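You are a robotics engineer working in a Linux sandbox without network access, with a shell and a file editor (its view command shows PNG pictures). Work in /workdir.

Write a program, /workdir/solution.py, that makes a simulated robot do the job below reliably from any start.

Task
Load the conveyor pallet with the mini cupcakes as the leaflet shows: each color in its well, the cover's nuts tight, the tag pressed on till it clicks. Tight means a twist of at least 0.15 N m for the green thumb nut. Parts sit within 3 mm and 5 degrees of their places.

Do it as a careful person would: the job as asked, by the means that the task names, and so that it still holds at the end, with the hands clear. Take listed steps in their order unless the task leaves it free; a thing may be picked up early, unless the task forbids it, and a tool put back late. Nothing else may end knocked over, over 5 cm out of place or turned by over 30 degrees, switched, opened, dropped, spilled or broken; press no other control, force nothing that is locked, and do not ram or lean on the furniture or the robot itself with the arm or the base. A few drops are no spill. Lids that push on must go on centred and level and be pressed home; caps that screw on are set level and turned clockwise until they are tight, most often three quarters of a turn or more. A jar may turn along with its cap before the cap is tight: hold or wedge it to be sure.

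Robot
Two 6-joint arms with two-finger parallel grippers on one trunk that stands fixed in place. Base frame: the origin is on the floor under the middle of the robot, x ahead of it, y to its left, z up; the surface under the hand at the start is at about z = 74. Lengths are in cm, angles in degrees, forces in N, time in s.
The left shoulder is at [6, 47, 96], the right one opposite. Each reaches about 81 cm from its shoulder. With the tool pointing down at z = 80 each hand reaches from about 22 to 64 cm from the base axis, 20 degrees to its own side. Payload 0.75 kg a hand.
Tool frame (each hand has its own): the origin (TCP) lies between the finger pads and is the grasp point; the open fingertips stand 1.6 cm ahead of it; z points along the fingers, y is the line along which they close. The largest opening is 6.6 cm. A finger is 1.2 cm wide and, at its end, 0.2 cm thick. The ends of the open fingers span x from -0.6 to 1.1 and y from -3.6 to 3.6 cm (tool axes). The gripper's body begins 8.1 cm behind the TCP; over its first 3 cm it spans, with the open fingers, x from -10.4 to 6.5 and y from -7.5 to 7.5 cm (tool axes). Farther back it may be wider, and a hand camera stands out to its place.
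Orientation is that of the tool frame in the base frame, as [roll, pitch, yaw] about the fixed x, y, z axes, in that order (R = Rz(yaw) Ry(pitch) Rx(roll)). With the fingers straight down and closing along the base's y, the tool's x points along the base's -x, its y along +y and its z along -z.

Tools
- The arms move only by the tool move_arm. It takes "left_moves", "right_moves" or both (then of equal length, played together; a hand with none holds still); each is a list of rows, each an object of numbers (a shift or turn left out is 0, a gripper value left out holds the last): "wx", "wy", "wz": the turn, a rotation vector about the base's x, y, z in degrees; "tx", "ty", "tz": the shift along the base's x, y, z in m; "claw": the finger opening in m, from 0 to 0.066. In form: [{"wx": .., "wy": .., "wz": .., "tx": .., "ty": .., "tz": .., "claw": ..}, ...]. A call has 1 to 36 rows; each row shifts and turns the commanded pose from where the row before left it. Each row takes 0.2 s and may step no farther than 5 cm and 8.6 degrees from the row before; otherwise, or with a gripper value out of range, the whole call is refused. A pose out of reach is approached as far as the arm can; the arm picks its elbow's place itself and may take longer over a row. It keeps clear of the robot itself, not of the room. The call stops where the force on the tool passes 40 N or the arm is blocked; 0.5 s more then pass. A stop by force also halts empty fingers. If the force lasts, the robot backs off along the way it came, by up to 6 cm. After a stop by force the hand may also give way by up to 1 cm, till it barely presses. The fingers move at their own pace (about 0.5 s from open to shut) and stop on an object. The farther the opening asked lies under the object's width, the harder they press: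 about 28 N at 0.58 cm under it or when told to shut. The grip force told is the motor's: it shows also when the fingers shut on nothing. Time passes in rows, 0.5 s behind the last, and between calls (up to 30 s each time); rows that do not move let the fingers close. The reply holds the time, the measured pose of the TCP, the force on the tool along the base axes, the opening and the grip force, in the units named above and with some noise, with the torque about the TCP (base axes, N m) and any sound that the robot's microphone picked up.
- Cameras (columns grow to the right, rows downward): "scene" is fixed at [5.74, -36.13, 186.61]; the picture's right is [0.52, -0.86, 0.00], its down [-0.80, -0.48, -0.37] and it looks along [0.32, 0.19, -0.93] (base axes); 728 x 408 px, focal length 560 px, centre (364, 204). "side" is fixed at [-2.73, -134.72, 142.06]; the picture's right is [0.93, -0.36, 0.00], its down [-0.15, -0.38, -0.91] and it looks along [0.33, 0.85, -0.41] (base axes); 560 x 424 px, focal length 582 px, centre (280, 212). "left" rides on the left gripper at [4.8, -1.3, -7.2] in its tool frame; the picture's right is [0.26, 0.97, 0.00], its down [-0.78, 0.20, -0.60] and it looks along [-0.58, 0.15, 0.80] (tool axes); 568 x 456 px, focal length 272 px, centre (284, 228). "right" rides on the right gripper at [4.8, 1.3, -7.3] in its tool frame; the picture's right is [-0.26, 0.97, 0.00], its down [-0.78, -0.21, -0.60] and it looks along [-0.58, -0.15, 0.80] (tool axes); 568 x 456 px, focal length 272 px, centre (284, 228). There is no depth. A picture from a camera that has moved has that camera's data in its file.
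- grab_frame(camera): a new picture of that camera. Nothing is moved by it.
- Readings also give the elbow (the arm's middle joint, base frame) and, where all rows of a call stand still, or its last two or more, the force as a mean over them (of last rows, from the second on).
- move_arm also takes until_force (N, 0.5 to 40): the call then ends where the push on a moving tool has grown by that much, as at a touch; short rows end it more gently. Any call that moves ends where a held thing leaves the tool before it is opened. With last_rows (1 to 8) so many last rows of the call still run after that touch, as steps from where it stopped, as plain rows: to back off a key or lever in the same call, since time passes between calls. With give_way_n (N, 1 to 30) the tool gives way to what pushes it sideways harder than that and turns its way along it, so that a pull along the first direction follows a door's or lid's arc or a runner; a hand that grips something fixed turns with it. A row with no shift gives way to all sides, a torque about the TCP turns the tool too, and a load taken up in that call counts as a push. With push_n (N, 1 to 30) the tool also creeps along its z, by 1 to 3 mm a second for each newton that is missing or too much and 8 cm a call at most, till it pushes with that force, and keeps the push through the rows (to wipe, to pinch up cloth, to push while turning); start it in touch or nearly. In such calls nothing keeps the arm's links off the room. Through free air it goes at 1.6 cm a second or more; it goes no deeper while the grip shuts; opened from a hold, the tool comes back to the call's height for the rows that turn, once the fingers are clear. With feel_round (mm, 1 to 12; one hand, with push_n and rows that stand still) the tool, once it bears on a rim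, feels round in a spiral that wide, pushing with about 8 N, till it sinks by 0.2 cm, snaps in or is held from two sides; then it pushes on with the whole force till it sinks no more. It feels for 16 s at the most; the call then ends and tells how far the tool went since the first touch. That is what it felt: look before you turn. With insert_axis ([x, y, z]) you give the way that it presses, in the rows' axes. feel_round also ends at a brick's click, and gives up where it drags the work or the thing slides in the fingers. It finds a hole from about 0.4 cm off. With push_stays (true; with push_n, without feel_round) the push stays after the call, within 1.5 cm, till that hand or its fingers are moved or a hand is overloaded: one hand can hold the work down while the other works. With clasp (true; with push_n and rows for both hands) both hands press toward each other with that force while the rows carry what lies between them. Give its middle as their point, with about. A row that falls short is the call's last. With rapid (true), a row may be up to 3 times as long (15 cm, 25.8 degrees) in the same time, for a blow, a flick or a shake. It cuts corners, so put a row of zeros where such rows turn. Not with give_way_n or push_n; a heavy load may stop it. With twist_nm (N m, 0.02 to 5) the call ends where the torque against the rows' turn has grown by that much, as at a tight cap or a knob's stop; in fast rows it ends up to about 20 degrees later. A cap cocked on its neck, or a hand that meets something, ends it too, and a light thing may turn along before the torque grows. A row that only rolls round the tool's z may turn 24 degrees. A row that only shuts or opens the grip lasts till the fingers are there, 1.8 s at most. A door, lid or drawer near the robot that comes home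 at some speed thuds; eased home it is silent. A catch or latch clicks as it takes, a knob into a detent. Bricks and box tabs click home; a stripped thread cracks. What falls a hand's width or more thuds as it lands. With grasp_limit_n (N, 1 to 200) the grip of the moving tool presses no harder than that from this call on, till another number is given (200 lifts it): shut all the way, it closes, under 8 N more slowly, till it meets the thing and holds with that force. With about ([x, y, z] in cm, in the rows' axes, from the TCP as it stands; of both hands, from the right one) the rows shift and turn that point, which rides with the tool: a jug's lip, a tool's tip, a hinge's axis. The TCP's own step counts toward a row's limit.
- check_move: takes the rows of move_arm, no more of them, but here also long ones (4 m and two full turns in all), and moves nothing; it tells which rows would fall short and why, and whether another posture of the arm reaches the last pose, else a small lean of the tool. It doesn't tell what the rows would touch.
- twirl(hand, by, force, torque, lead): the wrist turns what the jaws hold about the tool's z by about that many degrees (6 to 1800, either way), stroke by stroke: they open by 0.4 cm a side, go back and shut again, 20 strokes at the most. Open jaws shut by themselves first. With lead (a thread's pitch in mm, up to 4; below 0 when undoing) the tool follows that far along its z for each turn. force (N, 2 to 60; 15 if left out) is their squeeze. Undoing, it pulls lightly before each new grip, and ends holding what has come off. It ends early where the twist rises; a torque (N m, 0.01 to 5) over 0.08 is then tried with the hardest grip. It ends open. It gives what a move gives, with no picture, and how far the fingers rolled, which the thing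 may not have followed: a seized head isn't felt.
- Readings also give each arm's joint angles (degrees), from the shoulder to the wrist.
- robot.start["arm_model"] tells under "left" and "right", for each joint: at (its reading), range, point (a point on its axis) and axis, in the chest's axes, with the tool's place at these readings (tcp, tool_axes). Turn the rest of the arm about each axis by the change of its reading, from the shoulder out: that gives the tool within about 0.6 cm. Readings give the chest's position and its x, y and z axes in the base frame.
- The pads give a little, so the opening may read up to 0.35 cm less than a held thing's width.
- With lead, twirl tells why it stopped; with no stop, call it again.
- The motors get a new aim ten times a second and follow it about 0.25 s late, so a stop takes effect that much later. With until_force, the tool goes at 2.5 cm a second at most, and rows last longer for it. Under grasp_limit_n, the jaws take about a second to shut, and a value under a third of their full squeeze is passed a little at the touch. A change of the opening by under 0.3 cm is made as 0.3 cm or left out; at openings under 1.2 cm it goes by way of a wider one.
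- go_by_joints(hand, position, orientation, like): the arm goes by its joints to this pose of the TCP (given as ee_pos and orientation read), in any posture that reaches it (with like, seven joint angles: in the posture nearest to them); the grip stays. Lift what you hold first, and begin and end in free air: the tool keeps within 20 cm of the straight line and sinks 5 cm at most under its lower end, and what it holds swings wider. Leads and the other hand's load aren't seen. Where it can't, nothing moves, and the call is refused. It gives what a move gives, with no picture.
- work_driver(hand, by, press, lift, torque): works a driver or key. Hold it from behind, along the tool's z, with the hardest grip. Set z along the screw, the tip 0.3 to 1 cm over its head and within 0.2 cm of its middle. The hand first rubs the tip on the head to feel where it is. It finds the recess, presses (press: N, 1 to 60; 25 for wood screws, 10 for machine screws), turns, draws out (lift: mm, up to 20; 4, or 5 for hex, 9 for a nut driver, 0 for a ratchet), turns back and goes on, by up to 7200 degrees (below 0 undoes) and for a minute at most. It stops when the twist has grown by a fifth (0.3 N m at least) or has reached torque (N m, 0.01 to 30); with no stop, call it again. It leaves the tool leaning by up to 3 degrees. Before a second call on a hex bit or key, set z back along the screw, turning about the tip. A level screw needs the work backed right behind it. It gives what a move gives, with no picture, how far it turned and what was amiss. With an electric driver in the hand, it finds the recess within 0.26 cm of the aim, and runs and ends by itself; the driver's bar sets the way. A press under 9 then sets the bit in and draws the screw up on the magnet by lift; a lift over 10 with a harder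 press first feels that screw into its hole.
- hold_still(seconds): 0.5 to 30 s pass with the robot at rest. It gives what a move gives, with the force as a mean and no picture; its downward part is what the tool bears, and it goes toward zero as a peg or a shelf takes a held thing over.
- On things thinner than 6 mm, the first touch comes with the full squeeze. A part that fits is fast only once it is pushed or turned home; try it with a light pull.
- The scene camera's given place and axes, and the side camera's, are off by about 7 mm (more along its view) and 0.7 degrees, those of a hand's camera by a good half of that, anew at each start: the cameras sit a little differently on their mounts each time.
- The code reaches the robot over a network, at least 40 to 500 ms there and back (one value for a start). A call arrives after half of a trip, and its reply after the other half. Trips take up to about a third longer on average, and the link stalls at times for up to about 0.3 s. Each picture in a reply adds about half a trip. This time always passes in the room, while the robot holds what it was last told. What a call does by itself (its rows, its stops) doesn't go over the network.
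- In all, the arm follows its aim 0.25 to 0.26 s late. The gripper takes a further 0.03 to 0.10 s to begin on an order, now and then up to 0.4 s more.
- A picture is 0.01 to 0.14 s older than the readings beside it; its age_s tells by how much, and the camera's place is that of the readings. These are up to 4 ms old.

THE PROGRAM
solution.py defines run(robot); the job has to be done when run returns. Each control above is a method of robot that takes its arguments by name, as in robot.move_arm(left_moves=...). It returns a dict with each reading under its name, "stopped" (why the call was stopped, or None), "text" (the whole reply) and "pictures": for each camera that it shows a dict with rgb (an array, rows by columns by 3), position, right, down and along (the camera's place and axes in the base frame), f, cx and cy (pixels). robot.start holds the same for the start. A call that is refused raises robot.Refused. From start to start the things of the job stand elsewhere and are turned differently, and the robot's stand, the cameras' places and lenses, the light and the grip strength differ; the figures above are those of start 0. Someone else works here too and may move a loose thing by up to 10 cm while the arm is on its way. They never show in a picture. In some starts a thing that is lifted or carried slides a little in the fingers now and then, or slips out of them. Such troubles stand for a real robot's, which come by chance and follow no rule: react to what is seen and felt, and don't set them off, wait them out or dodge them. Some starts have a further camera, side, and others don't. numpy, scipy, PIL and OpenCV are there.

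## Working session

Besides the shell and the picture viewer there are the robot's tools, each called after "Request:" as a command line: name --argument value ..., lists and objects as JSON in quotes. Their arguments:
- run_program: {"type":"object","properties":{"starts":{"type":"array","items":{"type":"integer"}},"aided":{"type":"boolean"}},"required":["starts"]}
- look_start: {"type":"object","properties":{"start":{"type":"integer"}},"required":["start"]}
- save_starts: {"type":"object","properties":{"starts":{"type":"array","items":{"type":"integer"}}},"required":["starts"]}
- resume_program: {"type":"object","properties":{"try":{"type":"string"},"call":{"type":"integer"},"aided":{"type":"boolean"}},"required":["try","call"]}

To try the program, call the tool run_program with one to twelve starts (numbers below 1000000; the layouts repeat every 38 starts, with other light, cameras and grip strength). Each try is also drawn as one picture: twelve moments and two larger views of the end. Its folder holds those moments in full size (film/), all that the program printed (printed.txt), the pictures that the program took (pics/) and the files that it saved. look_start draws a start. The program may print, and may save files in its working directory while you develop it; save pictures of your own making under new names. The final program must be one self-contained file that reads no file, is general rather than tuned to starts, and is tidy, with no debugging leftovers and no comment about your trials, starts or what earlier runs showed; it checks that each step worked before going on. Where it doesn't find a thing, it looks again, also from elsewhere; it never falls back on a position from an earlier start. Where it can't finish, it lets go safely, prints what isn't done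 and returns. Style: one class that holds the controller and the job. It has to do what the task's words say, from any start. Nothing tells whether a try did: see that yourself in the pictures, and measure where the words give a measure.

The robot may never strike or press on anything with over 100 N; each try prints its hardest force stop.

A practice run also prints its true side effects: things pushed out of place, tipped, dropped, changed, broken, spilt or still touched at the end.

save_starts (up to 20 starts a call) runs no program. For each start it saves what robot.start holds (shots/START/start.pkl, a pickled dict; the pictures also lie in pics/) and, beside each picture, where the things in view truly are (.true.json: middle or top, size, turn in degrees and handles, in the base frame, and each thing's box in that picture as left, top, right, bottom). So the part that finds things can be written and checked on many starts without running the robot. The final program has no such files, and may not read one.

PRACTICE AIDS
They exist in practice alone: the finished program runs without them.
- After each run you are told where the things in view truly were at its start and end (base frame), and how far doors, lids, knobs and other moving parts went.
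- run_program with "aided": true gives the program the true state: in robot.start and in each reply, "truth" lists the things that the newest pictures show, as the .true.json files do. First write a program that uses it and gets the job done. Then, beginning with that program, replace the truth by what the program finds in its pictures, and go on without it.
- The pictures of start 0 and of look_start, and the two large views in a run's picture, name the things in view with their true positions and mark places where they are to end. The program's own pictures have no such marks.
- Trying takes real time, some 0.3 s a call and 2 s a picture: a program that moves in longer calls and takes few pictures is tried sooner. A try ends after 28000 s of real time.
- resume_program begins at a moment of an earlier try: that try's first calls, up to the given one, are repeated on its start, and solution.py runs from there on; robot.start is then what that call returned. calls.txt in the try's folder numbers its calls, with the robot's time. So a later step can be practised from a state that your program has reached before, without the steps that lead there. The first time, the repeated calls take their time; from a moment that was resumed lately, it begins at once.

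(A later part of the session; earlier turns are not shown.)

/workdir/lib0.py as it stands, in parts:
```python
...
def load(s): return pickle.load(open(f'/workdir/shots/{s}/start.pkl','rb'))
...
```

Request:
run_program --starts '[3029,3031,3038,3040,3044,3045,3046,3047,3048,3049]' --aided true

```text
start 3029: the program ran to its end; ended at 571 s after 368 calls; force stops 0; side effects: none; picture: runs/045_start3029/film.png
truly, at the start (base frame, cm): conveyor pallet middle [51.5, 1.5, 75.9], turned -90.0 degrees; nest plate middle [45.2, -39.5, 75.8], turned 26.0 degrees; pink mini cupcake middle [34.6, -10.1, 76.7], turned 98.0 degrees; white mini cupcake middle [30.8, 16.8, 76.7], turned -77.0 degrees; brown mini cupcake middle [38.5, 16.7, 76.7], turned 101.0 degrees; white mini cupcake middle [32.5, 5.2, 76.7], turned 61.0 degrees; brown mini cupcake middle [58.4, 28.9, 76.7], turned -88.0 degrees; pink mini cupcake middle [39.3, -21.0, 76.7], turned -156.0 degrees; clear cover middle [39.3, 41.5, 77.9], turned -101.0 degrees; green thumb nut middle [63.5, 15.3, 74.8], turned -82.0 degrees; green thumb nut middle [59.1, 21.7, 74.8], turned -19.0 degrees; orange tag middle [63.6, 7.4, 74.9], turned -168.0 degrees
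truly, at the end (base frame, cm): conveyor pallet middle [45.5, -3.8, 75.9], turned -91.0 degrees; nest plate middle [45.6, -3.9, 77.8], turned 89.0 degrees; pink mini cupcake middle [49.1, 3.0, 77.9], turned 66.0 degrees; white mini cupcake middle [42.2, 3.0, 77.9], turned -76.0 degrees; brown mini cupcake middle [48.9, -10.7, 77.9], turned 74.0 degrees; white mini cupcake middle [49.0, -4.0, 77.9], turned 0.0 degrees; brown mini cupcake middle [42.0, -3.8, 77.9], turned -103.0 degrees; pink mini cupcake middle [42.1, -10.5, 77.9], turned -157.0 degrees; clear cover middle [39.3, 41.5, 77.9], turned -101.0 degrees; green thumb nut middle [63.5, 15.3, 74.8], turned -82.0 degrees; green thumb nut middle [59.1, 21.7, 74.8], turned -19.0 degrees; orange tag middle [63.6, 7.4, 74.9], turned -168.0 degrees
At 106 s: the pink cupcake isn't where it should be
True

start 3031: the program ran to its end; ended at 659 s after 374 calls; force stops 0; side effects: none; picture: runs/045_start3031/film.png
truly, at the start (base frame, cm): conveyor pallet middle [46.5, -9.9, 75.9], turned -89.0 degrees; nest plate middle [50.7, -50.2, 75.8], turned 175.0 degrees; pink mini cupcake middle [40.1, -34.1, 76.7], turned 71.0 degrees; white mini cupcake middle [33.5, 6.0, 76.7], turned -43.0 degrees; brown mini cupcake middle [31.8, -9.6, 76.7], turned -3.0 degrees; white mini cupcake middle [32.9, -19.0, 76.7], turned 54.0 degrees; brown mini cupcake middle [30.3, -1.9, 76.7], turned -52.0 degrees; pink mini cupcake middle [32.1, -34.4, 76.7], turned 126.0 degrees; clear cover middle [45.8, 20.5, 77.9], turned 10.0 degrees; green thumb nut middle [24.1, -6.3, 74.8], turned -93.0 degrees; green thumb nut middle [60.6, 1.0, 74.8], turned 161.0 degrees; orange tag middle [23.2, -12.3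, 74.9], turned -82.0 degrees
truly, at the end (base frame, cm): conveyor pallet middle [44.9, -6.4, 75.9], turned -86.0 degrees; nest plate middle [44.8, -6.4, 77.8], turned -86.0 degrees; pink mini cupcake middle [41.9, -13.5, 77.9], turned 102.0 degrees; white mini cupcake middle [41.1, 0.1, 77.9], turned -40.0 degrees; brown mini cupcake middle [41.5, -6.6, 77.9], turned -30.0 degrees; white mini cupcake middle [48.3, -6.2, 77.9], turned 12.0 degrees; brown mini cupcake middle [48.7, -13.0, 77.9], turned -64.0 degrees; pink mini cupcake middle [47.9, 0.7, 77.9], turned 149.0 degrees; clear cover middle [45.8, 20.5, 77.9], turned 10.0 degrees; green thumb nut middle [24.1, -6.3, 74.8], turned -93.0 degrees; green thumb nut middle [23.0, 17.7, 74.8], turned 71.0 degrees; orange tag middle [23.2, -12.3, 74.9], turned -82.0 degrees
True

start 3038: the program ran to its end; ended at 539 s after 329 calls; force stops 0; side effects: none; picture: runs/045_start3038/film.png
truly, at the start (base frame, cm): conveyor pallet middle [46.5, 6.5, 75.9], turned -90.0 degrees; nest plate middle [46.5, -32.0, 75.8], turned -22.0 degrees; pink mini cupcake middle [31.5, -6.3, 76.7], turned -163.0 degrees; white mini cupcake middle [35.1, 26.5, 76.7], turned -85.0 degrees; brown mini cupcake middle [28.4, 9.2, 76.7], turned 11.0 degrees; white mini cupcake middle [27.3, 2.5, 76.7], turned -88.0 degrees; brown mini cupcake middle [32.2, 18.2, 76.7], turned -53.0 degrees; pink mini cupcake middle [34.9, -15.1, 76.7], turned 148.0 degrees; clear cover middle [43.5, 40.4, 77.9], turned -8.0 degrees; green thumb nut middle [58.1, 5.6, 74.8], turned 95.0 degrees; green thumb nut middle [59.4, 26.5, 74.8], turned 93.0 degrees; orange tag middle [26.5, -16.1, 74.9], turned -63.0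 degrees; cupcake pallet leaflet middle [74.3, 11.7, 87.3], turned -90.0 degrees
truly, at the end (base frame, cm): conveyor pallet middle [43.7, -1.3, 75.9], turned -93.0 degrees; nest plate middle [43.7, -1.2, 77.8], turned 87.0 degrees; pink mini cupcake middle [47.4, 5.2, 77.9], turned -150.0 degrees; white mini cupcake middle [40.6, 5.7, 77.9], turned -101.0 degrees; brown mini cupcake middle [46.9, -8.2, 77.9], turned -21.0 degrees; white mini cupcake middle [47.1, -1.5, 77.9], turned -151.0 degrees; brown mini cupcake middle [40.3, -1.1, 77.9], turned -26.0 degrees; pink mini cupcake middle [40.1, -7.9, 77.9], turned 145.0 degrees; clear cover middle [43.5, 40.4, 77.9], turned -8.0 degrees; green thumb nut middle [26.6, 30.4, 74.8], turned 52.0 degrees; green thumb nut middle [59.4, 26.5, 74.8], turned 93.0 degrees; orange tag middle [26.5, -16.1, 74.9], turned -63.0 degrees
True

start 3040: the program ran to its end; ended at 561 s after 374 calls; force stops 0; side effects: none; picture: runs/045_start3040/film.png
truly, at the start (base frame, cm): conveyor pallet middle [46.6, -13.2, 75.9], turned -92.0 degrees; nest plate middle [54.9, -48.5, 75.8], turned -1.0 degrees; pink mini cupcake middle [26.2, -24.6, 76.7], turned 78.0 degrees; white mini cupcake middle [30.4, 8.5, 76.7], turned -110.0 degrees; brown mini cupcake middle [31.6, -7.5, 76.7], turned 3.0 degrees; white mini cupcake middle [26.0, -15.6, 76.7], turned -24.0 degrees; brown mini cupcake middle [24.4, -7.2, 76.7], turned 57.0 degrees; pink mini cupcake middle [39.6, -34.6, 76.7], turned 11.0 degrees; clear cover middle [51.0, 21.6, 77.9], turned -180.0 degrees; green thumb nut middle [50.6, 10.1, 74.8], turned -112.0 degrees; green thumb nut middle [60.9, 7.7, 74.8], turned 64.0 degrees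; orange tag middle [48.7, -33.9, 74.9], turned 44.0 degrees; cupcake pallet leaflet middle [71.0, -16.9, 87.3], turned -89.0 degrees
truly, at the end (base frame, cm): conveyor pallet middle [43.7, -5.3, 75.9], turned -90.0 degrees; nest plate middle [43.6, -5.2, 77.8], turned 90.0 degrees; pink mini cupcake middle [40.4, -12.0, 77.9], turned 78.0 degrees; white mini cupcake middle [40.4, 1.6, 77.9], turned -97.0 degrees; brown mini cupcake middle [40.3, -5.1, 77.9], turned -27.0 degrees; white mini cupcake middle [47.1, -5.3, 77.9], turned -37.0 degrees; brown mini cupcake middle [47.0, -12.1, 77.9], turned 87.0 degrees; pink mini cupcake middle [47.1, 1.5, 77.9], turned 48.0 degrees; clear cover middle [51.0, 21.6, 77.9], turned -180.0 degrees; green thumb nut middle [26.0, 1.4, 74.8], turned -96.0 degrees; green thumb nut middle [60.9, 7.7, 74.8], turned 64.0 degrees; orange tag middle [48.7, -33.9, 74.9], turned 44.0 degrees
True

start 3044: the program ran to its end; ended at 682 s after 371 calls; force stops 0; side effects: none; picture: runs/045_start3044/film.png
truly, at the start (base frame, cm): conveyor pallet middle [46.5, 6.5, 75.9], turned -90.0 degrees; nest plate middle [50.7, -28.5, 75.8], turned 39.0 degrees; pink mini cupcake middle [31.9, -9.1, 76.7], turned 172.0 degrees; white mini cupcake middle [29.2, 18.3, 76.7], turned 8.0 degrees; brown mini cupcake middle [33.6, 10.9, 76.7], turned 110.0 degrees; white mini cupcake middle [33.0, 3.4, 76.7], turned 59.0 degrees; brown mini cupcake middle [41.7, 27.1, 76.7], turned 124.0 degrees; pink mini cupcake middle [25.0, -0.1, 76.7], turned 155.0 degrees; clear cover middle [40.5, 43.0, 77.9], turned -6.0 degrees; green thumb nut middle [55.0, 30.4, 74.8], turned -115.0 degrees; green thumb nut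 middle [48.1, 27.0, 74.8], turned -92.0 degrees; orange tag middle [64.9, -10.2, 74.9], turned 2.0 degrees; cupcake pallet leaflet middle [70.6, 17.4, 87.3], turned -96.0 degrees
truly, at the end (base frame, cm): conveyor pallet middle [39.3, -0.6, 75.9], turned -91.0 degrees; nest plate middle [39.3, -0.6, 77.8], turned 90.0 degrees; pink mini cupcake middle [36.0, -7.2, 77.9], turned 156.0 degrees; white mini cupcake middle [36.0, 6.3, 77.9], turned 8.0 degrees; brown mini cupcake middle [42.5, -7.4, 77.9], turned 141.0 degrees; white mini cupcake middle [42.6, -0.6, 77.9], turned -47.0 degrees; brown mini cupcake middle [36.0, -0.6, 77.9], turned 124.0 degrees; pink mini cupcake middle [42.7, 6.2, 77.9], turned 158.0 degrees; clear cover middle [40.5, 43.0, 77.9], turned -6.0 degrees; green thumb nut middle [55.0, 30.4, 74.8], turned -115.0 degrees; green thumb nut middle [48.1, 27.0, 74.8], turned -92.0 degrees; orange tag middle [64.9, -10.2, 74.9], turned 2.0 degrees
At 342 s: the white cupcake isn't where it should be
True

start 3045: the program ran to its end; ended at 766 s after 464 calls; force stops 0; side effects: none; picture: runs/045_start3045/film.png
truly, at the start (base frame, cm): conveyor pallet middle [50.0, -16.7, 75.9], turned -93.0 degrees; nest plate middle [48.2, -55.1, 75.8], turned 151.0 degrees; pink mini cupcake middle [33.7, -26.5, 76.7], turned -73.0 degrees; white mini cupcake middle [55.0, 6.1, 76.7], turned 94.0 degrees; brown mini cupcake middle [36.9, -11.1, 76.7], turned 7.0 degrees; white mini cupcake middle [34.4, 6.7, 76.7], turned 71.0 degrees; brown mini cupcake middle [24.3, 1.3, 76.7], turned 167.0 degrees; pink mini cupcake middle [25.2, -30.1, 76.7], turned 69.0 degrees; clear cover middle [38.7, 28.3, 77.9], turned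 89.0 degrees; green thumb nut middle [30.8, -6.2, 74.8], turned 79.0 degrees; green thumb nut middle [43.0, 7.6, 74.8], turned -93.0 degrees; orange tag middle [48.5, -36.8, 74.9], turned -92.0 degrees
truly, at the end (base frame, cm): conveyor pallet middle [38.3, -8.2, 75.9], turned -93.0 degrees; nest plate middle [38.3, -8.1, 77.8], turned -93.0 degrees; pink mini cupcake middle [34.8, -14.8, 77.9], turned -61.0 degrees; white mini cupcake middle [41.8, -8.3, 77.9], turned 0.0 degrees; brown mini cupcake middle [41.5, -15.0, 77.9], turned 4.0 degrees; white mini cupcake middle [35.3, -1.3, 77.9], turned 81.0 degrees; brown mini cupcake middle [34.9, -8.0, 77.9], turned 90.0 degrees; pink mini cupcake middle [42.1, -1.5, 77.9], turned 86.0 degrees; clear cover middle [38.7, 28.3, 77.9], turned 89.0 degrees; green thumb nut middle [23.9, -7.5, 74.8], turned -175.0 degrees; green thumb nut middle [52.2, 19.8, 74.8], turned -78.0 degrees; orange tag middle [48.5, -36.8, 74.9], turned -92.0 degrees
At 588 s: the brown cupcake isn't where it should be
True

start 3046: the program ran to its end; ended at 636 s after 407 calls; force stops 0; side effects: none; picture: runs/045_start3046/film.png
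truly, at the start (base frame, cm): conveyor pallet middle [54.4, -2.8, 75.9], turned -99.0 degrees; nest plate middle [45.6, -40.1, 75.8], turned -93.0 degrees; pink mini cupcake middle [29.9, -15.5, 76.7], turned 147.0 degrees; white mini cupcake middle [33.1, 18.7, 76.7], turned -108.0 degrees; brown mini cupcake middle [39.6, 1.5, 76.7], turned 7.0 degrees; white mini cupcake middle [39.4, -11.0, 76.7], turned 39.0 degrees; brown mini cupcake middle [30.9, 9.9, 76.7], turned 84.0 degrees; pink mini cupcake middle [32.4, -31.7, 76.7], turned 99.0 degrees; clear cover middle [54.9, 38.2, 77.9], turned -27.0 degrees; green thumb nut middle [57.7, 20.3, 74.8], turned 25.0 degrees; green thumb nut middle [50.5, 19.4, 74.8], turned -61.0 degrees; orange tag middle [60.4, -25.6, 74.9], turned -179.0 degrees
truly, at the end (base frame, cm): conveyor pallet middle [44.3, -3.9, 75.9], turned -99.0 degrees; nest plate middle [44.2, -4.0, 77.8], turned -99.0 degrees; pink mini cupcake middle [39.9, -10.2, 77.9], turned 138.0 degrees; white mini cupcake middle [42.1, 3.3, 77.9], turned -116.0 degrees; brown mini cupcake middle [46.7, -11.2, 77.9], turned -16.0 degrees; white mini cupcake middle [47.7, -4.4, 77.9], turned -60.0 degrees; brown mini cupcake middle [41.0, -3.4, 77.9], turned 105.0 degrees; pink mini cupcake middle [48.8, 2.2, 77.9], turned 150.0 degrees; clear cover middle [54.9, 38.2, 77.9], turned -27.0 degrees; green thumb nut middle [57.7, 20.3, 74.8], turned 25.0 degrees; green thumb nut middle [50.5, 19.4, 74.8], turned -61.0 degrees; orange tag middle [60.4, -25.6, 74.9], turned -179.0 degrees
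True

start 3047: the program ran to its end; ended at 664 s after 340 calls; force stops 0; side effects: none; picture: runs/045_start3047/film.png
truly, at the start (base frame, cm): conveyor pallet middle [42.3, -7.8, 75.9], turned -91.0 degrees; nest plate middle [41.0, -51.0, 75.8], turned -68.0 degrees; pink mini cupcake middle [23.6, -5.9, 76.7], turned 102.0 degrees; white mini cupcake middle [26.7, 4.7, 76.7], turned 28.0 degrees; brown mini cupcake middle [26.8, -21.9, 76.7], turned 79.0 degrees; white mini cupcake middle [25.2, -14.0, 76.7], turned -66.0 degrees; brown mini cupcake middle [36.5, 13.8, 76.7], turned 110.0 degrees; pink mini cupcake middle [41.8, -28.8, 76.7], turned 156.0 degrees; clear cover middle [43.3, 33.4, 77.9], turned 14.0 degrees; green thumb nut middle [43.2, 17.4, 74.8], turned -159.0 degrees; green thumb nut middle [53.9, 9.3, 74.8], turned -78.0 degrees; orange tag middle [55.1, -8.6, 74.9], turned 70.0 degrees
truly, at the end (base frame, cm): conveyor pallet middle [39.2, -2.6, 75.9], turned -88.0 degrees; nest plate middle [39.3, -2.6, 77.8], turned 92.0 degrees; pink mini cupcake middle [42.5, 4.3, 77.9], turned -137.0 degrees; white mini cupcake middle [35.7, 4.1, 77.9], turned 45.0 degrees; brown mini cupcake middle [42.9, -9.3, 77.9], turned 80.0 degrees; white mini cupcake middle [42.6, -2.5, 77.9], turned -80.0 degrees; brown mini cupcake middle [36.0, -2.7, 77.9], turned 141.0 degrees; pink mini cupcake middle [36.1, -9.5, 77.9], turned 173.0 degrees; clear cover middle [43.3, 33.4, 77.9], turned 14.0 degrees; green thumb nut middle [43.2, 17.4, 74.8], turned -159.0 degrees; green thumb nut middle [53.9, 9.3, 74.8], turned -78.0 degrees; orange tag middle [55.1, -8.6, 74.9], turned 70.0 degrees
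True

start 3048: the program ran to its end; ended at 535 s after 361 calls; force stops 0; side effects: none; picture: runs/045_start3048/film.png
truly, at the start (base frame, cm): conveyor pallet middle [51.0, -3.6, 75.9], turned -94.0 degrees; nest plate middle [49.4, -40.2, 75.8], turned 11.0 degrees; pink mini cupcake middle [53.5, -25.5, 76.7], turned -37.0 degrees; white mini cupcake middle [29.4, 15.7, 76.7], turned -109.0 degrees; brown mini cupcake middle [37.5, -3.7, 76.7], turned -18.0 degrees; white mini cupcake middle [31.9, -13.6, 76.7], turned -121.0 degrees; brown mini cupcake middle [37.1, 3.9, 76.7], turned -60.0 degrees; pink mini cupcake middle [36.9, -24.4, 76.7], turned 99.0 degrees; clear cover middle [45.2, 40.3, 77.9], turned 153.0 degrees; green thumb nut middle [44.7, 22.6, 74.8], turned 92.0 degrees; green thumb nut middle [30.8, 3.9, 74.8], turned 77.0 degrees; orange tag middle [62.0, -24.3, 74.9], turned 96.0 degrees
truly, at the end (base frame, cm): conveyor pallet middle [45.5, -3.6, 75.9], turned -94.0 degrees; nest plate middle [45.4, -3.6, 77.8], turned 86.0 degrees; pink mini cupcake middle [49.3, 2.9, 77.9], turned -12.0 degrees; white mini cupcake middle [30.5, 18.1, 76.7], turned -95.0 degrees; brown mini cupcake middle [48.4, -10.6, 77.9], turned -37.0 degrees; white mini cupcake middle [48.9, -3.8, 77.9], turned 174.0 degrees; brown mini cupcake middle [31.8, -32.6, 76.7], turned -91.0 degrees; pink mini cupcake middle [36.9, -24.4, 76.7], turned 99.0 degrees; clear cover middle [45.2, 40.3, 77.9], turned 153.0 degrees; green thumb nut middle [44.7, 22.6, 74.8], turned 92.0 degrees; green thumb nut middle [30.8, 3.9, 74.8], turned 77.0 degrees; orange tag middle [62.0, -24.3, 74.9], turned 96.0 degrees
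At 379 s: the white cupcake isn't where it should be
At 417 s: the white cupcake isn't where it should be
At 456 s: the white cupcake isn't where it should be
At 496 s: the white cupcake isn't where it should be
At 526 s: the left hand doesn't get to its place
False

start 3049: the program ran to its end; ended at 537 s after 282 calls; force stops 0; side effects: none; picture: runs/045_start3049/film.png
truly, at the start (base frame, cm): conveyor pallet middle [49.7, -7.8, 75.9], turned -94.0 degrees; nest plate middle [48.0, -44.2, 75.8], turned 13.0 degrees; pink mini cupcake middle [27.1, -27.2, 76.7], turned 177.0 degrees; white mini cupcake middle [30.8, 12.9, 76.7], turned -68.0 degrees; brown mini cupcake middle [33.2, -4.8, 76.7], turned -1.0 degrees; white mini cupcake middle [35.5, -11.6, 76.7], turned 24.0 degrees; brown mini cupcake middle [28.5, 2.6, 76.7], turned -38.0 degrees; pink mini cupcake middle [26.8, -20.1, 76.7], turned -85.0 degrees; clear cover middle [39.0, 33.7, 77.9], turned 157.0 degrees; green thumb nut middle [28.2, -13.9, 74.8], turned -113.0 degrees; green thumb nut middle [47.2, 14.5, 74.8], turned -149.0 degrees; orange tag middle [41.5, -30.1, 74.9], turned 151.0 degrees
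truly, at the end (base frame, cm): conveyor pallet middle [45.5, -5.4, 75.9], turned -93.0 degrees; nest plate middle [45.6, -5.3, 77.8], turned 87.0 degrees; pink mini cupcake middle [49.3, 1.4, 77.9], turned 145.0 degrees; white mini cupcake middle [42.5, 1.6, 77.9], turned -54.0 degrees; brown mini cupcake middle [48.6, -12.3, 77.9], turned -19.0 degrees; white mini cupcake middle [49.1, -5.5, 77.9], turned -23.0 degrees; brown mini cupcake middle [42.2, -5.1, 77.9], turned -71.0 degrees; pink mini cupcake middle [41.8, -12.0, 77.9], turned -88.0 degrees; clear cover middle [39.0, 33.7, 77.9], turned 157.0 degrees; green thumb nut middle [28.2, -13.9, 74.8], turned -113.0 degrees; green thumb nut middle [47.2, 14.5, 74.8], turned -149.0 degrees; orange tag middle [41.5, -30.1, 74.9], turned 151.0 degrees
True
```

```bash
cd /workdir && grep -n "MISHAP" -B9 -A1 runs/045_start3048/log.txt | cut -c1-210; grep -n "^== " runs/045_start3048/log.txt | cut -c1-140 | tail -42
cat > q11.py <<'E'
import pickle,glob,sys,numpy as np
np.set_printoptions(suppress=True,precision=3,linewidth=200)
C=lambda v:complex(v[0],v[1]); G=[]
for f in sorted(glob.glob('runs/%s_*/rec.pkl'%sys.argv[1])):
    R=pickle.load(open(f,'rb')); S={}
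    dy=np.mean([(r['true']['yaw']-r['true']['eyaw']+180)%360-180 for r in R if r['true']])
    for r in R:
        head=np.exp(-1j*np.arctan2(-r['tool'][1,0],-r['tool'][0,0]))
        S.setdefault(tuple(r['seat']),[]).append(((r['true']['d']*np.exp(-1j*np.radians(r['true']['eyaw']+dy))-C(r['seat']))*head,(C(r['rel'][:2,3])-C(r['seat']))*head))
    G+=S.values()
def st(name,v):
    v=np.array(v); print('%-20s n %d mean %.3f %.3f  sd %.3f %.3f'%(name,len(v),v.real.mean(),v.imag.mean(),v.real.std(),v.imag.std()),np.percentile(abs(v),[50,90,97,100]))
for k in (0,1,2,-1):
    S=[g[k] for g in G if len(g)>k]
    if S: st('true %d'%k,[s[0] for s in S]); st('est %d'%k,[s[1] for s in S])
E
python q11.py 045
```

```text
305-== take t371 white cupcake  [[-0.5   0.87  0.    0.15]
306- [ 0.87  0.5   0.   -0.26]
307- [ 0.    0.   -1.    3.28]
308- [ 0.    0.    0.    1.  ]]
309-t376 travel<park<take right [  1.  -19.5 100. ] err [ 0.09  0.12 -0.08] [ 0.2 -0.1 -0.2] F [0.1, -1.7, -0.6] w 5.82 
310-t379 travel<reach_for<take left [29.3  15.43 86.28] err [-39.67   7.54   7.  ] [ 58.6  50.4 -55. ] F [-10.7, 6.8, 8.8] w 5.79 
311-   #82 reach_for left white cupcake BAD true [29.4, 15.7, 76.7] tilt 0 off [-0.25 -0.01 -0.  ]
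312-== FAILED take RuntimeError("the white cupcake isn't where it should be")
313-== FAILED seat_cupcake RuntimeError("the white cupcake isn't where it should be")
314:== MISHAP the white cupcake isn't where it should be
315-== WITHDRAW
--
339-== seat_cupcake t414 white cupcake
340-== take t414 white cupcake  [[-1.    0.    0.    0.3 ]
341- [ 0.    1.    0.    0.  ]
342- [ 0.    0.   -1.    3.28]
343- [ 0.    0.    0.    1.  ]]
344-t417 travel<reach_for<take left [29.45 15.68 86.28] err [-44.96   7.63  -7.75] [ 39.7  67.  -26.9] F [-7.9, 7.8, 8.7] w 5.8 
345-   #95 reach_for left white cupcake BAD true [29.4, 15.7, 76.7] tilt 0 off [-0.25 -0.02 -0.  ]
346-== FAILED take RuntimeError("the white cupcake isn't where it should be")
347-== FAILED seat_cupcake RuntimeError("the white cupcake isn't where it should be")
348:== MISHAP the white cupcake isn't where it should be
349-== WITHDRAW
--
375-== seat_cupcake t452 white cupcake
376-== take t452 white cupcake  [[ 0.5   0.87  0.   -0.15]
377- [ 0.87 -0.5   0.   -0.26]
378- [ 0.    0.   -1.    3.28]
379- [ 0.    0.    0.    1.  ]]
380-t456 travel<reach_for<take left [29.01 15.43 86.28] err [-45.06   7.24 -10.44] [ 104.9  -26.9 -128.5] F [5.7, -4.9, -9.1] w 5.8 
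381-   #108 reach_for left white cupcake BAD true [29.4, 15.7, 76.7] tilt 0 off [-0.24 -0.01 -0.  ]
382-== FAILED take RuntimeError("the white cupcake isn't where it should be")
383-== FAILED seat_cupcake RuntimeError("the white cupcake isn't where it should be")
384:== MISHAP the white cupcake isn't where it should be
385-== WITHDRAW
--
411-== seat_cupcake t492 white cupcake
412-== take t492 white cupcake  [[-0.5   0.87  0.    0.15]
413- [ 0.87  0.5   0.   -0.26]
414- [ 0.    0.   -1.    3.28]
415- [ 0.    0.    0.    1.  ]]
416-t496 travel<reach_for<take left [29.32 15.43 86.28] err [-43.13   7.92 -12.93] [ 90.6  10.  -91.2] F [4.3, -6.0, -10.5] w 5.8 
417-   #121 reach_for left white cupcake BAD true [29.4, 15.7, 76.7] tilt 0 off [-0.23 -0.01 -0.  ]
418-== FAILED take RuntimeError("the white cupcake isn't where it should be")
419-== FAILED seat_cupcake RuntimeError("the white cupcake isn't where it should be")
420:== MISHAP the white cupcake isn't where it should be
421-== WITHDRAW
--
441-t517 reach_for<take<fetch left [29.3  15.9  81.78] err [ 2.76 -0.65 -0.9 ] [-0.5 -3.5  2.5] F [0.3, -0.1, -1.6] w 5.8 
442-   #124 reach_for left white cupcake ok p0.97 l183 s1 true [29.4, 15.7, 76.7] tilt 0 off [-0.33 -0.    0.  ]
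443-t519 reach_for<take<fetch left [29.28 15.91 77.28] err [ 2.28 -0.62 -1.01] [-0.7 -2.8  1.8] F [1.3, -0.1, -0.5] w 5.8 
444-   #125 reach_for left white cupcake ok p1.00 l156 s5 true [30.3, 16.8, 76.7] tilt 0 off [-0.55  0.04  0.  ]
445-t522 settle<reach_for<take left [29.97 17.05 77.28] err [ 2.27 -0.41 -0.98] [-0.4 -2.9  1.7] F [-1.2, -0.6, -1.3] w 5.8 
446-t524 settle<reach_for<take left [29.97 17.05 77.28] err [ 2.18 -0.47 -0.96] [-0.2 -2.9  1.8] F [-1.4, 1.9, -0.2] w 5.8 
447-t526 settle<reach_for<take left [29.97 17.05 77.28] err [ 1.94 -0.51 -0.8 ] [-0.4 -2.7  1.5] F [-0.7, 0.9, -1.4] w 5.8 
448-== FAILED take RuntimeError("the left hand doesn't get to its place")
449-== FAILED seat_cupcake RuntimeError("the left hand doesn't get to its place")
450:== MISHAP the left hand doesn't get to its place
451-== WITHDRAW
121:== take t168 nest  [[-1.    0.    0.    0.3 ]
174:== seat_cupcake t232 pink cupcake
175:== take t232 pink cupcake  [[-0.79 -0.5   0.35 -0.1 ]
210:== seat_cupcake t276 white cupcake
211:== take t276 white cupcake  [[-0.49 -0.87  0.1   0.05]
241:== take t309 white cupcake  [[-0.49 -0.87  0.1   0.05]
275:== seat_cupcake t342 brown cupcake
276:== take t342 brown cupcake  [[-0.5  -0.87  0.    0.15]
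304:== seat_cupcake t371 white cupcake
305:== take t371 white cupcake  [[-0.5   0.87  0.    0.15]
312:== FAILED take RuntimeError("the white cupcake isn't where it should be")
313:== FAILED seat_cupcake RuntimeError("the white cupcake isn't where it should be")
314:== MISHAP the white cupcake isn't where it should be
315:== WITHDRAW
318:== survey t386
339:== seat_cupcake t414 white cupcake
340:== take t414 white cupcake  [[-1.    0.    0.    0.3 ]
346:== FAILED take RuntimeError("the white cupcake isn't where it should be")
347:== FAILED seat_cupcake RuntimeError("the white cupcake isn't where it should be")
348:== MISHAP the white cupcake isn't where it should be
349:== WITHDRAW
352:== survey t421
375:== seat_cupcake t452 white cupcake
376:== take t452 white cupcake  [[ 0.5   0.87  0.   -0.15]
382:== FAILED take RuntimeError("the white cupcake isn't where it should be")
383:== FAILED seat_cupcake RuntimeError("the white cupcake isn't where it should be")
384:== MISHAP the white cupcake isn't where it should be
385:== WITHDRAW
388:== survey t461
411:== seat_cupcake t492 white cupcake
412:== take t492 white cupcake  [[-0.5   0.87  0.    0.15]
418:== FAILED take RuntimeError("the white cupcake isn't where it should be")
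419:== FAILED seat_cupcake RuntimeError("the white cupcake isn't where it should be")
420:== MISHAP the white cupcake isn't where it should be
421:== WITHDRAW
424:== survey t506
434:== seat_cupcake t506 white cupcake
435:== take t506 white cupcake  [[-0.71 -0.71  0.    0.21]
448:== FAILED take RuntimeError("the left hand doesn't get to its place")
449:== FAILED seat_cupcake RuntimeError("the left hand doesn't get to its place")
450:== MISHAP the left hand doesn't get to its place
451:== WITHDRAW
true 0               n 57 mean 0.015 0.007  sd 0.127 0.073 [0.121 0.225 0.28  0.316]
est 0                n 57 mean -0.036 0.000  sd 0.092 0.046 [0.078 0.164 0.235 0.289]
true 1               n 15 mean 0.029 -0.006  sd 0.142 0.074 [0.117 0.276 0.289 0.29 ]
est 1                n 15 mean -0.011 -0.014  sd 0.100 0.040 [0.07  0.182 0.234 0.247]
true 2               n 3 mean 0.049 0.053  sd 0.035 0.061 [0.081 0.128 0.137 0.14 ]
est 2                n 3 mean -0.003 0.025  sd 0.035 0.057 [0.046 0.095 0.103 0.107]
true -1              n 57 mean 0.051 0.001  sd 0.092 0.075 [0.116 0.2   0.238 0.259]
est -1               n 57 mean -0.005 -0.003  sd 0.055 0.041 [0.057 0.109 0.115 0.117]
```

```bash
cd /workdir && sed -n '160,175p;296,346p;420,460p' runs/045_start3048/log.txt | grep -v "^   #.* \(scene\|side\) " | cut -c1-200; grep -n " left " runs/045_start3048/log.txt | grep " err " | sed -n '20,50p' | cut -c1-200
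```

```text
   #46 ear_height right nest ok p0.89 l993 s0 true [45.5, -3.6, 77.8] tilt 0 off [-0.56 -0.14  0.06] rel [ 0.46 -0.    2.8 ] tl 0.1
   #47 ear_height left pallet ok p1.00 l471 s1 true [45.5, -3.6, 75.9] tilt 0 off [-0.56 -0.05 -0.  ]
   #47 ear_height left nest ok p0.83 l1449 s0 true [45.5, -3.6, 77.8] tilt 0 off [-0.56 -0.14  0.05] rel [ 0.46 -0.    2.81] tl 0.2
t216 lower<set_on_studs<fit_plate right [44.97 -3.19 78.8 ] err [-0.05  0.01 -0.18] [-0.1  0.2  0.1] F [4.1, 5.0, -0.5] w 1.14 
t219 rise<set_on_studs<fit_plate right [44.91 -3.28 85.99] err [ 0.04  0.01 -0.44] [-0.2  0.1 -0. ] F [-6.6, -6.6, -0.3] w 3.04 
t222 travel<aim_camera<sits left [41.38 14.26 87.37] err [1.53 1.18 0.53] [  0.5   2.2 -14.5] F [-4.1, -2.1, -5.4] w 6.6 
   #48 sits left pallet ok p0.98 l518 s1 true [45.5, -3.6, 75.9] tilt 0 off [-0.57 -0.06 -0.  ]
   #48 sits left nest ok p0.88 l1521 s1 true [45.6, -3.5, 77.8] tilt 0 off [-0.58 -0.14  0.04] rel [-0.02  0.09  2.05] tl 0.2
t223 travel<park<sits left [  1.   19.5 100. ] err [-38.98   6.32  13.03] [ 45.8  15.9 -50.4] F [1.6, -1.7, -5.1] w 6.6 
t228 travel<aim_camera<sits right [ 39.39 -17.87  89.31] err [-0.32 -0.12 -0.1 ] [-0.2  0.1  0.2] F [0.2, 0.3, 1.2] w 6.6 
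   #49 sits right pallet ok p1.00 l444 s1 true [45.5, -3.6, 75.9] tilt 0 off [-0.57 -0.06 -0.  ]
   #49 sits right nest ok p0.91 l1371 s2 true [45.6, -3.5, 77.8] tilt 0 off [-0.59 -0.13  0.03] rel [-0.01  0.08  2.03] tl 0.2
t232 travel<park<sits right [  1.  -19.5 100. ] err [ 0.22  0.01 -0.11] [ 0.2  0.  -0.2] F [0.2, -1.1, -1.3] w 6.6 
SITS nest True [0.09 0.09] [-0.01  0.07  0.05 -0.01  0.09  0.01] true [45.6, -3.5, 77.8] tilt 0 off [-0.59 -0.13  0.03]
== seat_cupcake t232 pink cupcake
== take t232 pink cupcake  [[-0.79 -0.5   0.35 -0.1 ]
   #79 watch right brown cupcake ok p0.82 l194 s0 true [48.4, -10.6, 79.8] tilt 1 off [-0.6  -0.04 -0.09] rel [0.24 0.08 3.37] tl 0.7
t366 settle<hover<set_down right [ 47.95 -10.54  80.18] err [-0.03  0.05 -0.02] [ 0.2  0.  -0.1] F [1.3, 0.3, -0.3] w 3.82 
t368 lower<set_down<seat_cupcake right [ 47.95 -10.54  78.48] err [-0.05  0.01 -0.06] [-0.1  0.1 -0. ] F [1.7, 1.5, 0.0] w 3.82 
t371 rise<set_down<seat_cupcake right [ 47.88 -10.58  83.55] err [0.12 0.03 0.19] [ 0.1 -0.3  0. ] F [1.6, 1.9, -1.5] w 5.82 
   #80 set_down right brown cupcake ok p0.98 l298 s1 true [48.4, -10.6, 77.9] tilt 0 off [-0.7  -0.09  0.1 ] rel [6.73 3.41 1.31] tl 0.2
   #81 check_seat right pallet ok p1.00 l224 s0 true [45.5, -3.6, 75.9] tilt 0 off [-0.64 -0.1  -0.  ]
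   #81 check_seat right nest ok p0.95 l846 s1 true [45.4, -3.6, 77.8] tilt 0 off [-0.51 -0.12  0.03] rel [0.02 0.03 2.04] tl 0.2
   #81 check_seat right brown cupcake ok p0.98 l299 s0 true [48.4, -10.6, 77.9] tilt 0 off [-0.68 -0.09  0.17] rel [6.75 3.43 1.38] tl 0.4
== seat_cupcake t371 white cupcake
== take t371 white cupcake  [[-0.5   0.87  0.    0.15]
 [ 0.87  0.5   0.   -0.26]
 [ 0.    0.   -1.    3.28]
 [ 0.    0.    0.    1.  ]]
t376 travel<park<take right [  1.  -19.5 100. ] err [ 0.09  0.12 -0.08] [ 0.2 -0.1 -0.2] F [0.1, -1.7, -0.6] w 5.82 
t379 travel<reach_for<take left [29.3  15.43 86.28] err [-39.67   7.54   7.  ] [ 58.6  50.4 -55. ] F [-10.7, 6.8, 8.8] w 5.79 
   #82 reach_for left white cupcake BAD true [29.4, 15.7, 76.7] tilt 0 off [-0.25 -0.01 -0.  ]
== FAILED take RuntimeError("the white cupcake isn't where it should be")
== FAILED seat_cupcake RuntimeError("the white cupcake isn't where it should be")
== MISHAP the white cupcake isn't where it should be
== WITHDRAW
t382 rise<withdraw<withdraw left [68.97  7.82 83.31] err [-0.24 -0.01  3.64] [ 0.3  0.1 -0.5] F [-11.2, 7.1, 6.2] w 6.59 
t386 travel<park<withdraw left [  1.   19.5 100. ] err [-57.06   9.75   5.45] [ 69.5  12.6 -82.9] F [7.1, -5.1, -4.4] w 6.6 
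== survey t386
t388 travel<aim_camera<survey left [28.17 16.86 98.89] err [-45.51   9.33   4.13] [ 61.9  35.2 -67.5] F [-13.2, 11.9, 12.0] w 6.6 
t390 travel<aim_camera<survey left [46.26 11.74 98.89] err [-27.63   4.11   2.08] [ 58.6  41.7 -57.6] F [-7.0, 8.4, 12.5] w 6.6 
t391 travel<aim_camera<survey left [45.27 33.29 98.89] err [-28.6   25.67   2.18] [ 48.   50.8 -38.3] F [-8.9, 9.6, 13.1] w 6.6 
t392 travel<aim_camera<survey left [28.19 40.76 98.89] err [-45.71  33.14   2.46] [ 45.9  52.4 -34.4] F [-5.2, 5.9, 10.4] w 6.6 
t393 travel<aim_camera<survey left [41.41 -0.19 95.29] err [-32.51  -7.78  -0.55] [ 64.6  36.9 -68.4] F [-3.6, 3.5, 8.5] w 6.6 
t395 travel<park<survey left [  1.   19.5 100. ] err [-71.15  11.25   7.89] [  88.8   15.6 -103.8] F [4.0, -3.2, -6.6] w 6.6 
t398 travel<aim_camera<survey right [ 28.02 -17.16  98.87] err [-0.07  0.09 -0.02] [-0.   0.1  0.1] F [-0.9, -2.2, -0.9] w 5.82 
t401 travel<aim_camera<survey right [ 46.05 -12.    98.87] err [ 0.05  0.12 -0.37] [-0.2 -0.  -0. ] F [-8.5, -7.4, -2.2] w 5.82 
t404 travel<aim_camera<survey right [ 44.98 -33.45  98.87] err [-0.19 -0.09  0.11] [-0.  -0.   0.1] F [0.2, 0.1, -1.2] w 5.82 
t406 travel<aim_camera<survey right [ 27.89 -40.9   98.87] err [-0.21  0.02 -0.11] [ 0.1 -0.  -0. ] F [-0.5, -0.1, -0.6] w 5.82 
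t410 travel<aim_camera<survey right [41.95 -6.06 95.58] err [ 0.2  -0.04  0.02] [-0.2 -0.1 -0. ] F [-0.8, -0.1, -0.7] w 5.82 
t414 travel<park<survey right [  1.  -19.5 100. ] err [ 0.01 -0.08 -0.  ] [-0.1  0.1  0.1] F [0.2, 0.3, -0.4] w 5.82 
== seat_cupcake t414 white cupcake
== take t414 white cupcake  [[-1.    0.    0.    0.3 ]
 [ 0.    1.    0.    0.  ]
 [ 0.    0.   -1.    3.28]
 [ 0.    0.    0.    1.  ]]
t417 travel<reach_for<take left [29.45 15.68 86.28] err [-44.96   7.63  -7.75] [ 39.7  67.  -26.9] F [-7.9, 7.8, 8.7] w 5.8 
   #95 reach_for left white cupcake BAD true [29.4, 15.7, 76.7] tilt 0 off [-0.25 -0.02 -0.  ]
== FAILED take RuntimeError("the white cupcake isn't where it should be")
== MISHAP the white cupcake isn't where it should be
== WITHDRAW
t498 rise<withdraw<withdraw left [72.33  7.5  98.87] err [-2.77  0.1  -2.31] [ 5.6  0.9 -6.3] F [-0.8, 6.9, 5.8] w 6.6 
t506 travel<park<withdraw left [  1.   19.5 100. ] err [ 1.33 -2.87 -0.13] [-2.9 -2.9  4.2] F [0.3, -2.3, 1.4] w 6.6 
== survey t506
== seat_cupcake t506 white cupcake
== take t506 white cupcake  [[-0.71 -0.71  0.    0.21]
 [-0.71  0.71  0.    0.21]
 [ 0.    0.   -1.    3.28]
 [ 0.    0.    0.    1.  ]]
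t514 travel<reach_for<take left [29.39 15.9  86.28] err [ 2.99 -0.86 -0.77] [-0.5 -3.8  2.9] F [-2.4, 3.2, -1.9] w 5.8 
   #123 reach_for left white cupcake ok p1.00 l204 s3 true [29.4, 15.7, 76.7] tilt 0 off [-0.32 -0.01  0.  ]
t517 reach_for<take<fetch left [29.3  15.9  81.78] err [ 2.76 -0.65 -0.9 ] [-0.5 -3.5  2.5] F [0.3, -0.1, -1.6] w 5.8 
   #124 reach_for left white cupcake ok p0.97 l183 s1 true [29.4, 15.7, 76.7] tilt 0 off [-0.33 -0.    0.  ]
t519 reach_for<take<fetch left [29.28 15.91 77.28] err [ 2.28 -0.62 -1.01] [-0.7 -2.8  1.8] F [1.3, -0.1, -0.5] w 5.8 
   #125 reach_for left white cupcake ok p1.00 l156 s5 true [30.3, 16.8, 76.7] tilt 0 off [-0.55  0.04  0.  ]
t522 settle<reach_for<take left [29.97 17.05 77.28] err [ 2.27 -0.41 -0.98] [-0.4 -2.9  1.7] F [-1.2, -0.6, -1.3] w 5.8 
t524 settle<reach_for<take left [29.97 17.05 77.28] err [ 2.18 -0.47 -0.96] [-0.2 -2.9  1.8] F [-1.4, 1.9, -0.2] w 5.8 
t526 settle<reach_for<take left [29.97 17.05 77.28] err [ 1.94 -0.51 -0.8 ] [-0.4 -2.7  1.5] F [-0.7, 0.9, -1.4] w 5.8 
== FAILED take RuntimeError("the left hand doesn't get to its place")
== FAILED seat_cupcake RuntimeError("the left hand doesn't get to its place")
== MISHAP the left hand doesn't get to its place
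== WITHDRAW
t529 rise<withdraw<withdraw left [28.12 17.56 82.08] err [ 1.83 -0.52 -0.84] [-0.  -2.4  1.1] F [-0.4, -1.2, -0.2] w 6.6 
t535 travel<park<withdraw left [  1.   19.5 100. ] err [ 0.86 -2.08  0.06] [-2.2 -1.9  2.6] F [-0.5, 2.9, -2.1] w 6.6 
310:t379 travel<reach_for<take left [29.3  15.43 86.28] err [-39.67   7.54   7.  ] [ 58.6  50.4 -55. ] F [-10.7, 6.8, 8.8] w 5.79 
316:t382 rise<withdraw<withdraw left [68.97  7.82 83.31] err [-0.24 -0.01  3.64] [ 0.3  0.1 -0.5] F [-11.2, 7.1, 6.2] w 6.59 
317:t386 travel<park<withdraw left [  1.   19.5 100. ] err [-57.06   9.75   5.45] [ 69.5  12.6 -82.9] F [7.1, -5.1, -4.4] w 6.6 
327:t388 travel<aim_camera<survey left [28.17 16.86 98.89] err [-45.51   9.33   4.13] [ 61.9  35.2 -67.5] F [-13.2, 11.9, 12.0] w 6.6 
328:t390 travel<aim_camera<survey left [46.26 11.74 98.89] err [-27.63   4.11   2.08] [ 58.6  41.7 -57.6] F [-7.0, 8.4, 12.5] w 6.6 
329:t391 travel<aim_camera<survey left [45.27 33.29 98.89] err [-28.6   25.67   2.18] [ 48.   50.8 -38.3] F [-8.9, 9.6, 13.1] w 6.6 
330:t392 travel<aim_camera<survey left [28.19 40.76 98.89] err [-45.71  33.14   2.46] [ 45.9  52.4 -34.4] F [-5.2, 5.9, 10.4] w 6.6 
331:t393 travel<aim_camera<survey left [41.41 -0.19 95.29] err [-32.51  -7.78  -0.55] [ 64.6  36.9 -68.4] F [-3.6, 3.5, 8.5] w 6.6 
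332:t395 travel<park<survey left [  1.   19.5 100. ] err [-71.15  11.25   7.89] [  88.8   15.6 -103.8] F [4.0, -3.2, -6.6] w 6.6 
344:t417 travel<reach_for<take left [29.45 15.68 86.28] err [-44.96   7.63  -7.75] [ 39.7  67.  -26.9] F [-7.9, 7.8, 8.7] w 5.8 
350:t418 rise<withdraw<withdraw left [74.39  8.34 95.44] err [-0.22  0.14 -0.03] [ 0.  0. -0.] F [-6.7, 8.1, 11.3] w 6.6 
351:t421 travel<park<withdraw left [  1.   19.5 100. ] err [-61.92   9.63   2.32] [  79.1   -0.9 -102.4] F [7.9, -5.2, -7.3] w 6.6 
363:t426 travel<aim_camera<survey left [28.17 16.86 98.89] err [-46.04   8.44   0.63] [ 72.   21.7 -81.3] F [-5.7, 8.9, 4.3] w 6.6 
364:t428 travel<aim_camera<survey left [46.26 11.74 98.89] err [-28.     3.33  -0.56] [ 69.   28.9 -70.7] F [-0.2, 1.3, 4.0] w 6.6 
365:t428 travel<aim_camera<survey left [45.27 33.29 98.89] err [-28.97  24.88   0.08] [ 59.5  39.7 -52.1] F [-4.6, 7.7, 5.3] w 6.6 
366:t430 travel<aim_camera<survey left [28.19 40.76 98.89] err [-46.06  32.34   0.05] [ 57.6  41.8 -48.2] F [-4.3, 5.7, 5.3] w 6.6 
367:t430 travel<aim_camera<survey left [41.4  -0.18 95.29] err [-33.02  -8.79  -3.85] [ 74.4  23.2 -82.5] F [-1.5, 2.9, 5.6] w 6.6 
368:t433 travel<park<survey left [  1.   19.5 100. ] err [-69.97  10.77   2.87] [  95.6   -5.9 -112.8] F [7.5, -4.1, -9.4] w 6.6 
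380:t456 travel<reach_for<take left [29.01 15.43 86.28] err [-45.06   7.24 -10.44] [ 104.9  -26.9 -128.5] F [5.7, -4.9, -9.1] w 5.8 
386:t458 rise<withdraw<withdraw left [73.99  8.21 96.19] err [-1.55 -0.39 -3.32] [ 4.2 -0.1 -4.5] F [-5.1, 11.1, 10.9] w 6.6 
387:t461 travel<park<withdraw left [  1.   19.5 100. ] err [-65.76  11.37   0.46] [  87.2  -16.4 -116.5] F [4.6, -5.1, -4.2] w 6.6 
399:t466 travel<aim_camera<survey left [28.17 16.86 98.89] err [-45.58   9.49  -2.27] [ 81.    9.6 -87.8] F [-2.8, 6.5, 3.0] w 6.6 
400:t467 travel<aim_camera<survey left [46.26 11.74 98.89] err [-27.47   4.4   -2.23] [ 77.5  17.6 -77.9] F [-4.3, 6.1, 2.6] w 6.6 
401:t468 travel<aim_camera<survey left [45.27 33.29 98.89] err [-28.48  25.9   -2.25] [ 69.9  31.  -59.5] F [-4.5, 6.0, 3.0] w 6.6 
402:t469 travel<aim_camera<survey left [28.19 40.76 98.89] err [-45.53  33.42  -2.26] [ 68.1  33.5 -55.7] F [-3.5, 6.0, 2.0] w 6.6 
403:t471 travel<aim_camera<survey left [41.4  -0.18 95.28] err [-32.47  -7.5   -4.55] [ 80.8  10.6 -89.3] F [1.3, -2.2, -3.1] w 6.6 
404:t473 travel<park<survey left [  1.   19.5 100. ] err [-69.78  11.61  -0.17] [  96.6  -22.3 -121.2] F [4.8, -7.0, -8.7] w 6.6 
416:t496 travel<reach_for<take left [29.32 15.43 86.28] err [-43.13   7.92 -12.93] [ 90.6  10.  -91.2] F [4.3, -6.0, -10.5] w 5.8 
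422:t498 rise<withdraw<withdraw left [72.33  7.5  98.87] err [-2.77  0.1  -2.31] [ 5.6  0.9 -6.3] F [-0.8, 6.9, 5.8] w 6.6 
423:t506 travel<park<withdraw left [  1.   19.5 100. ] err [ 1.33 -2.87 -0.13] [-2.9 -2.9  4.2] F [0.3, -2.3, 1.4] w 6.6 
439:t514 travel<reach_for<take left [29.39 15.9  86.28] err [ 2.99 -0.86 -0.77] [-0.5 -3.8  2.9] F [-2.4, 3.2, -1.9] w 5.8 
```

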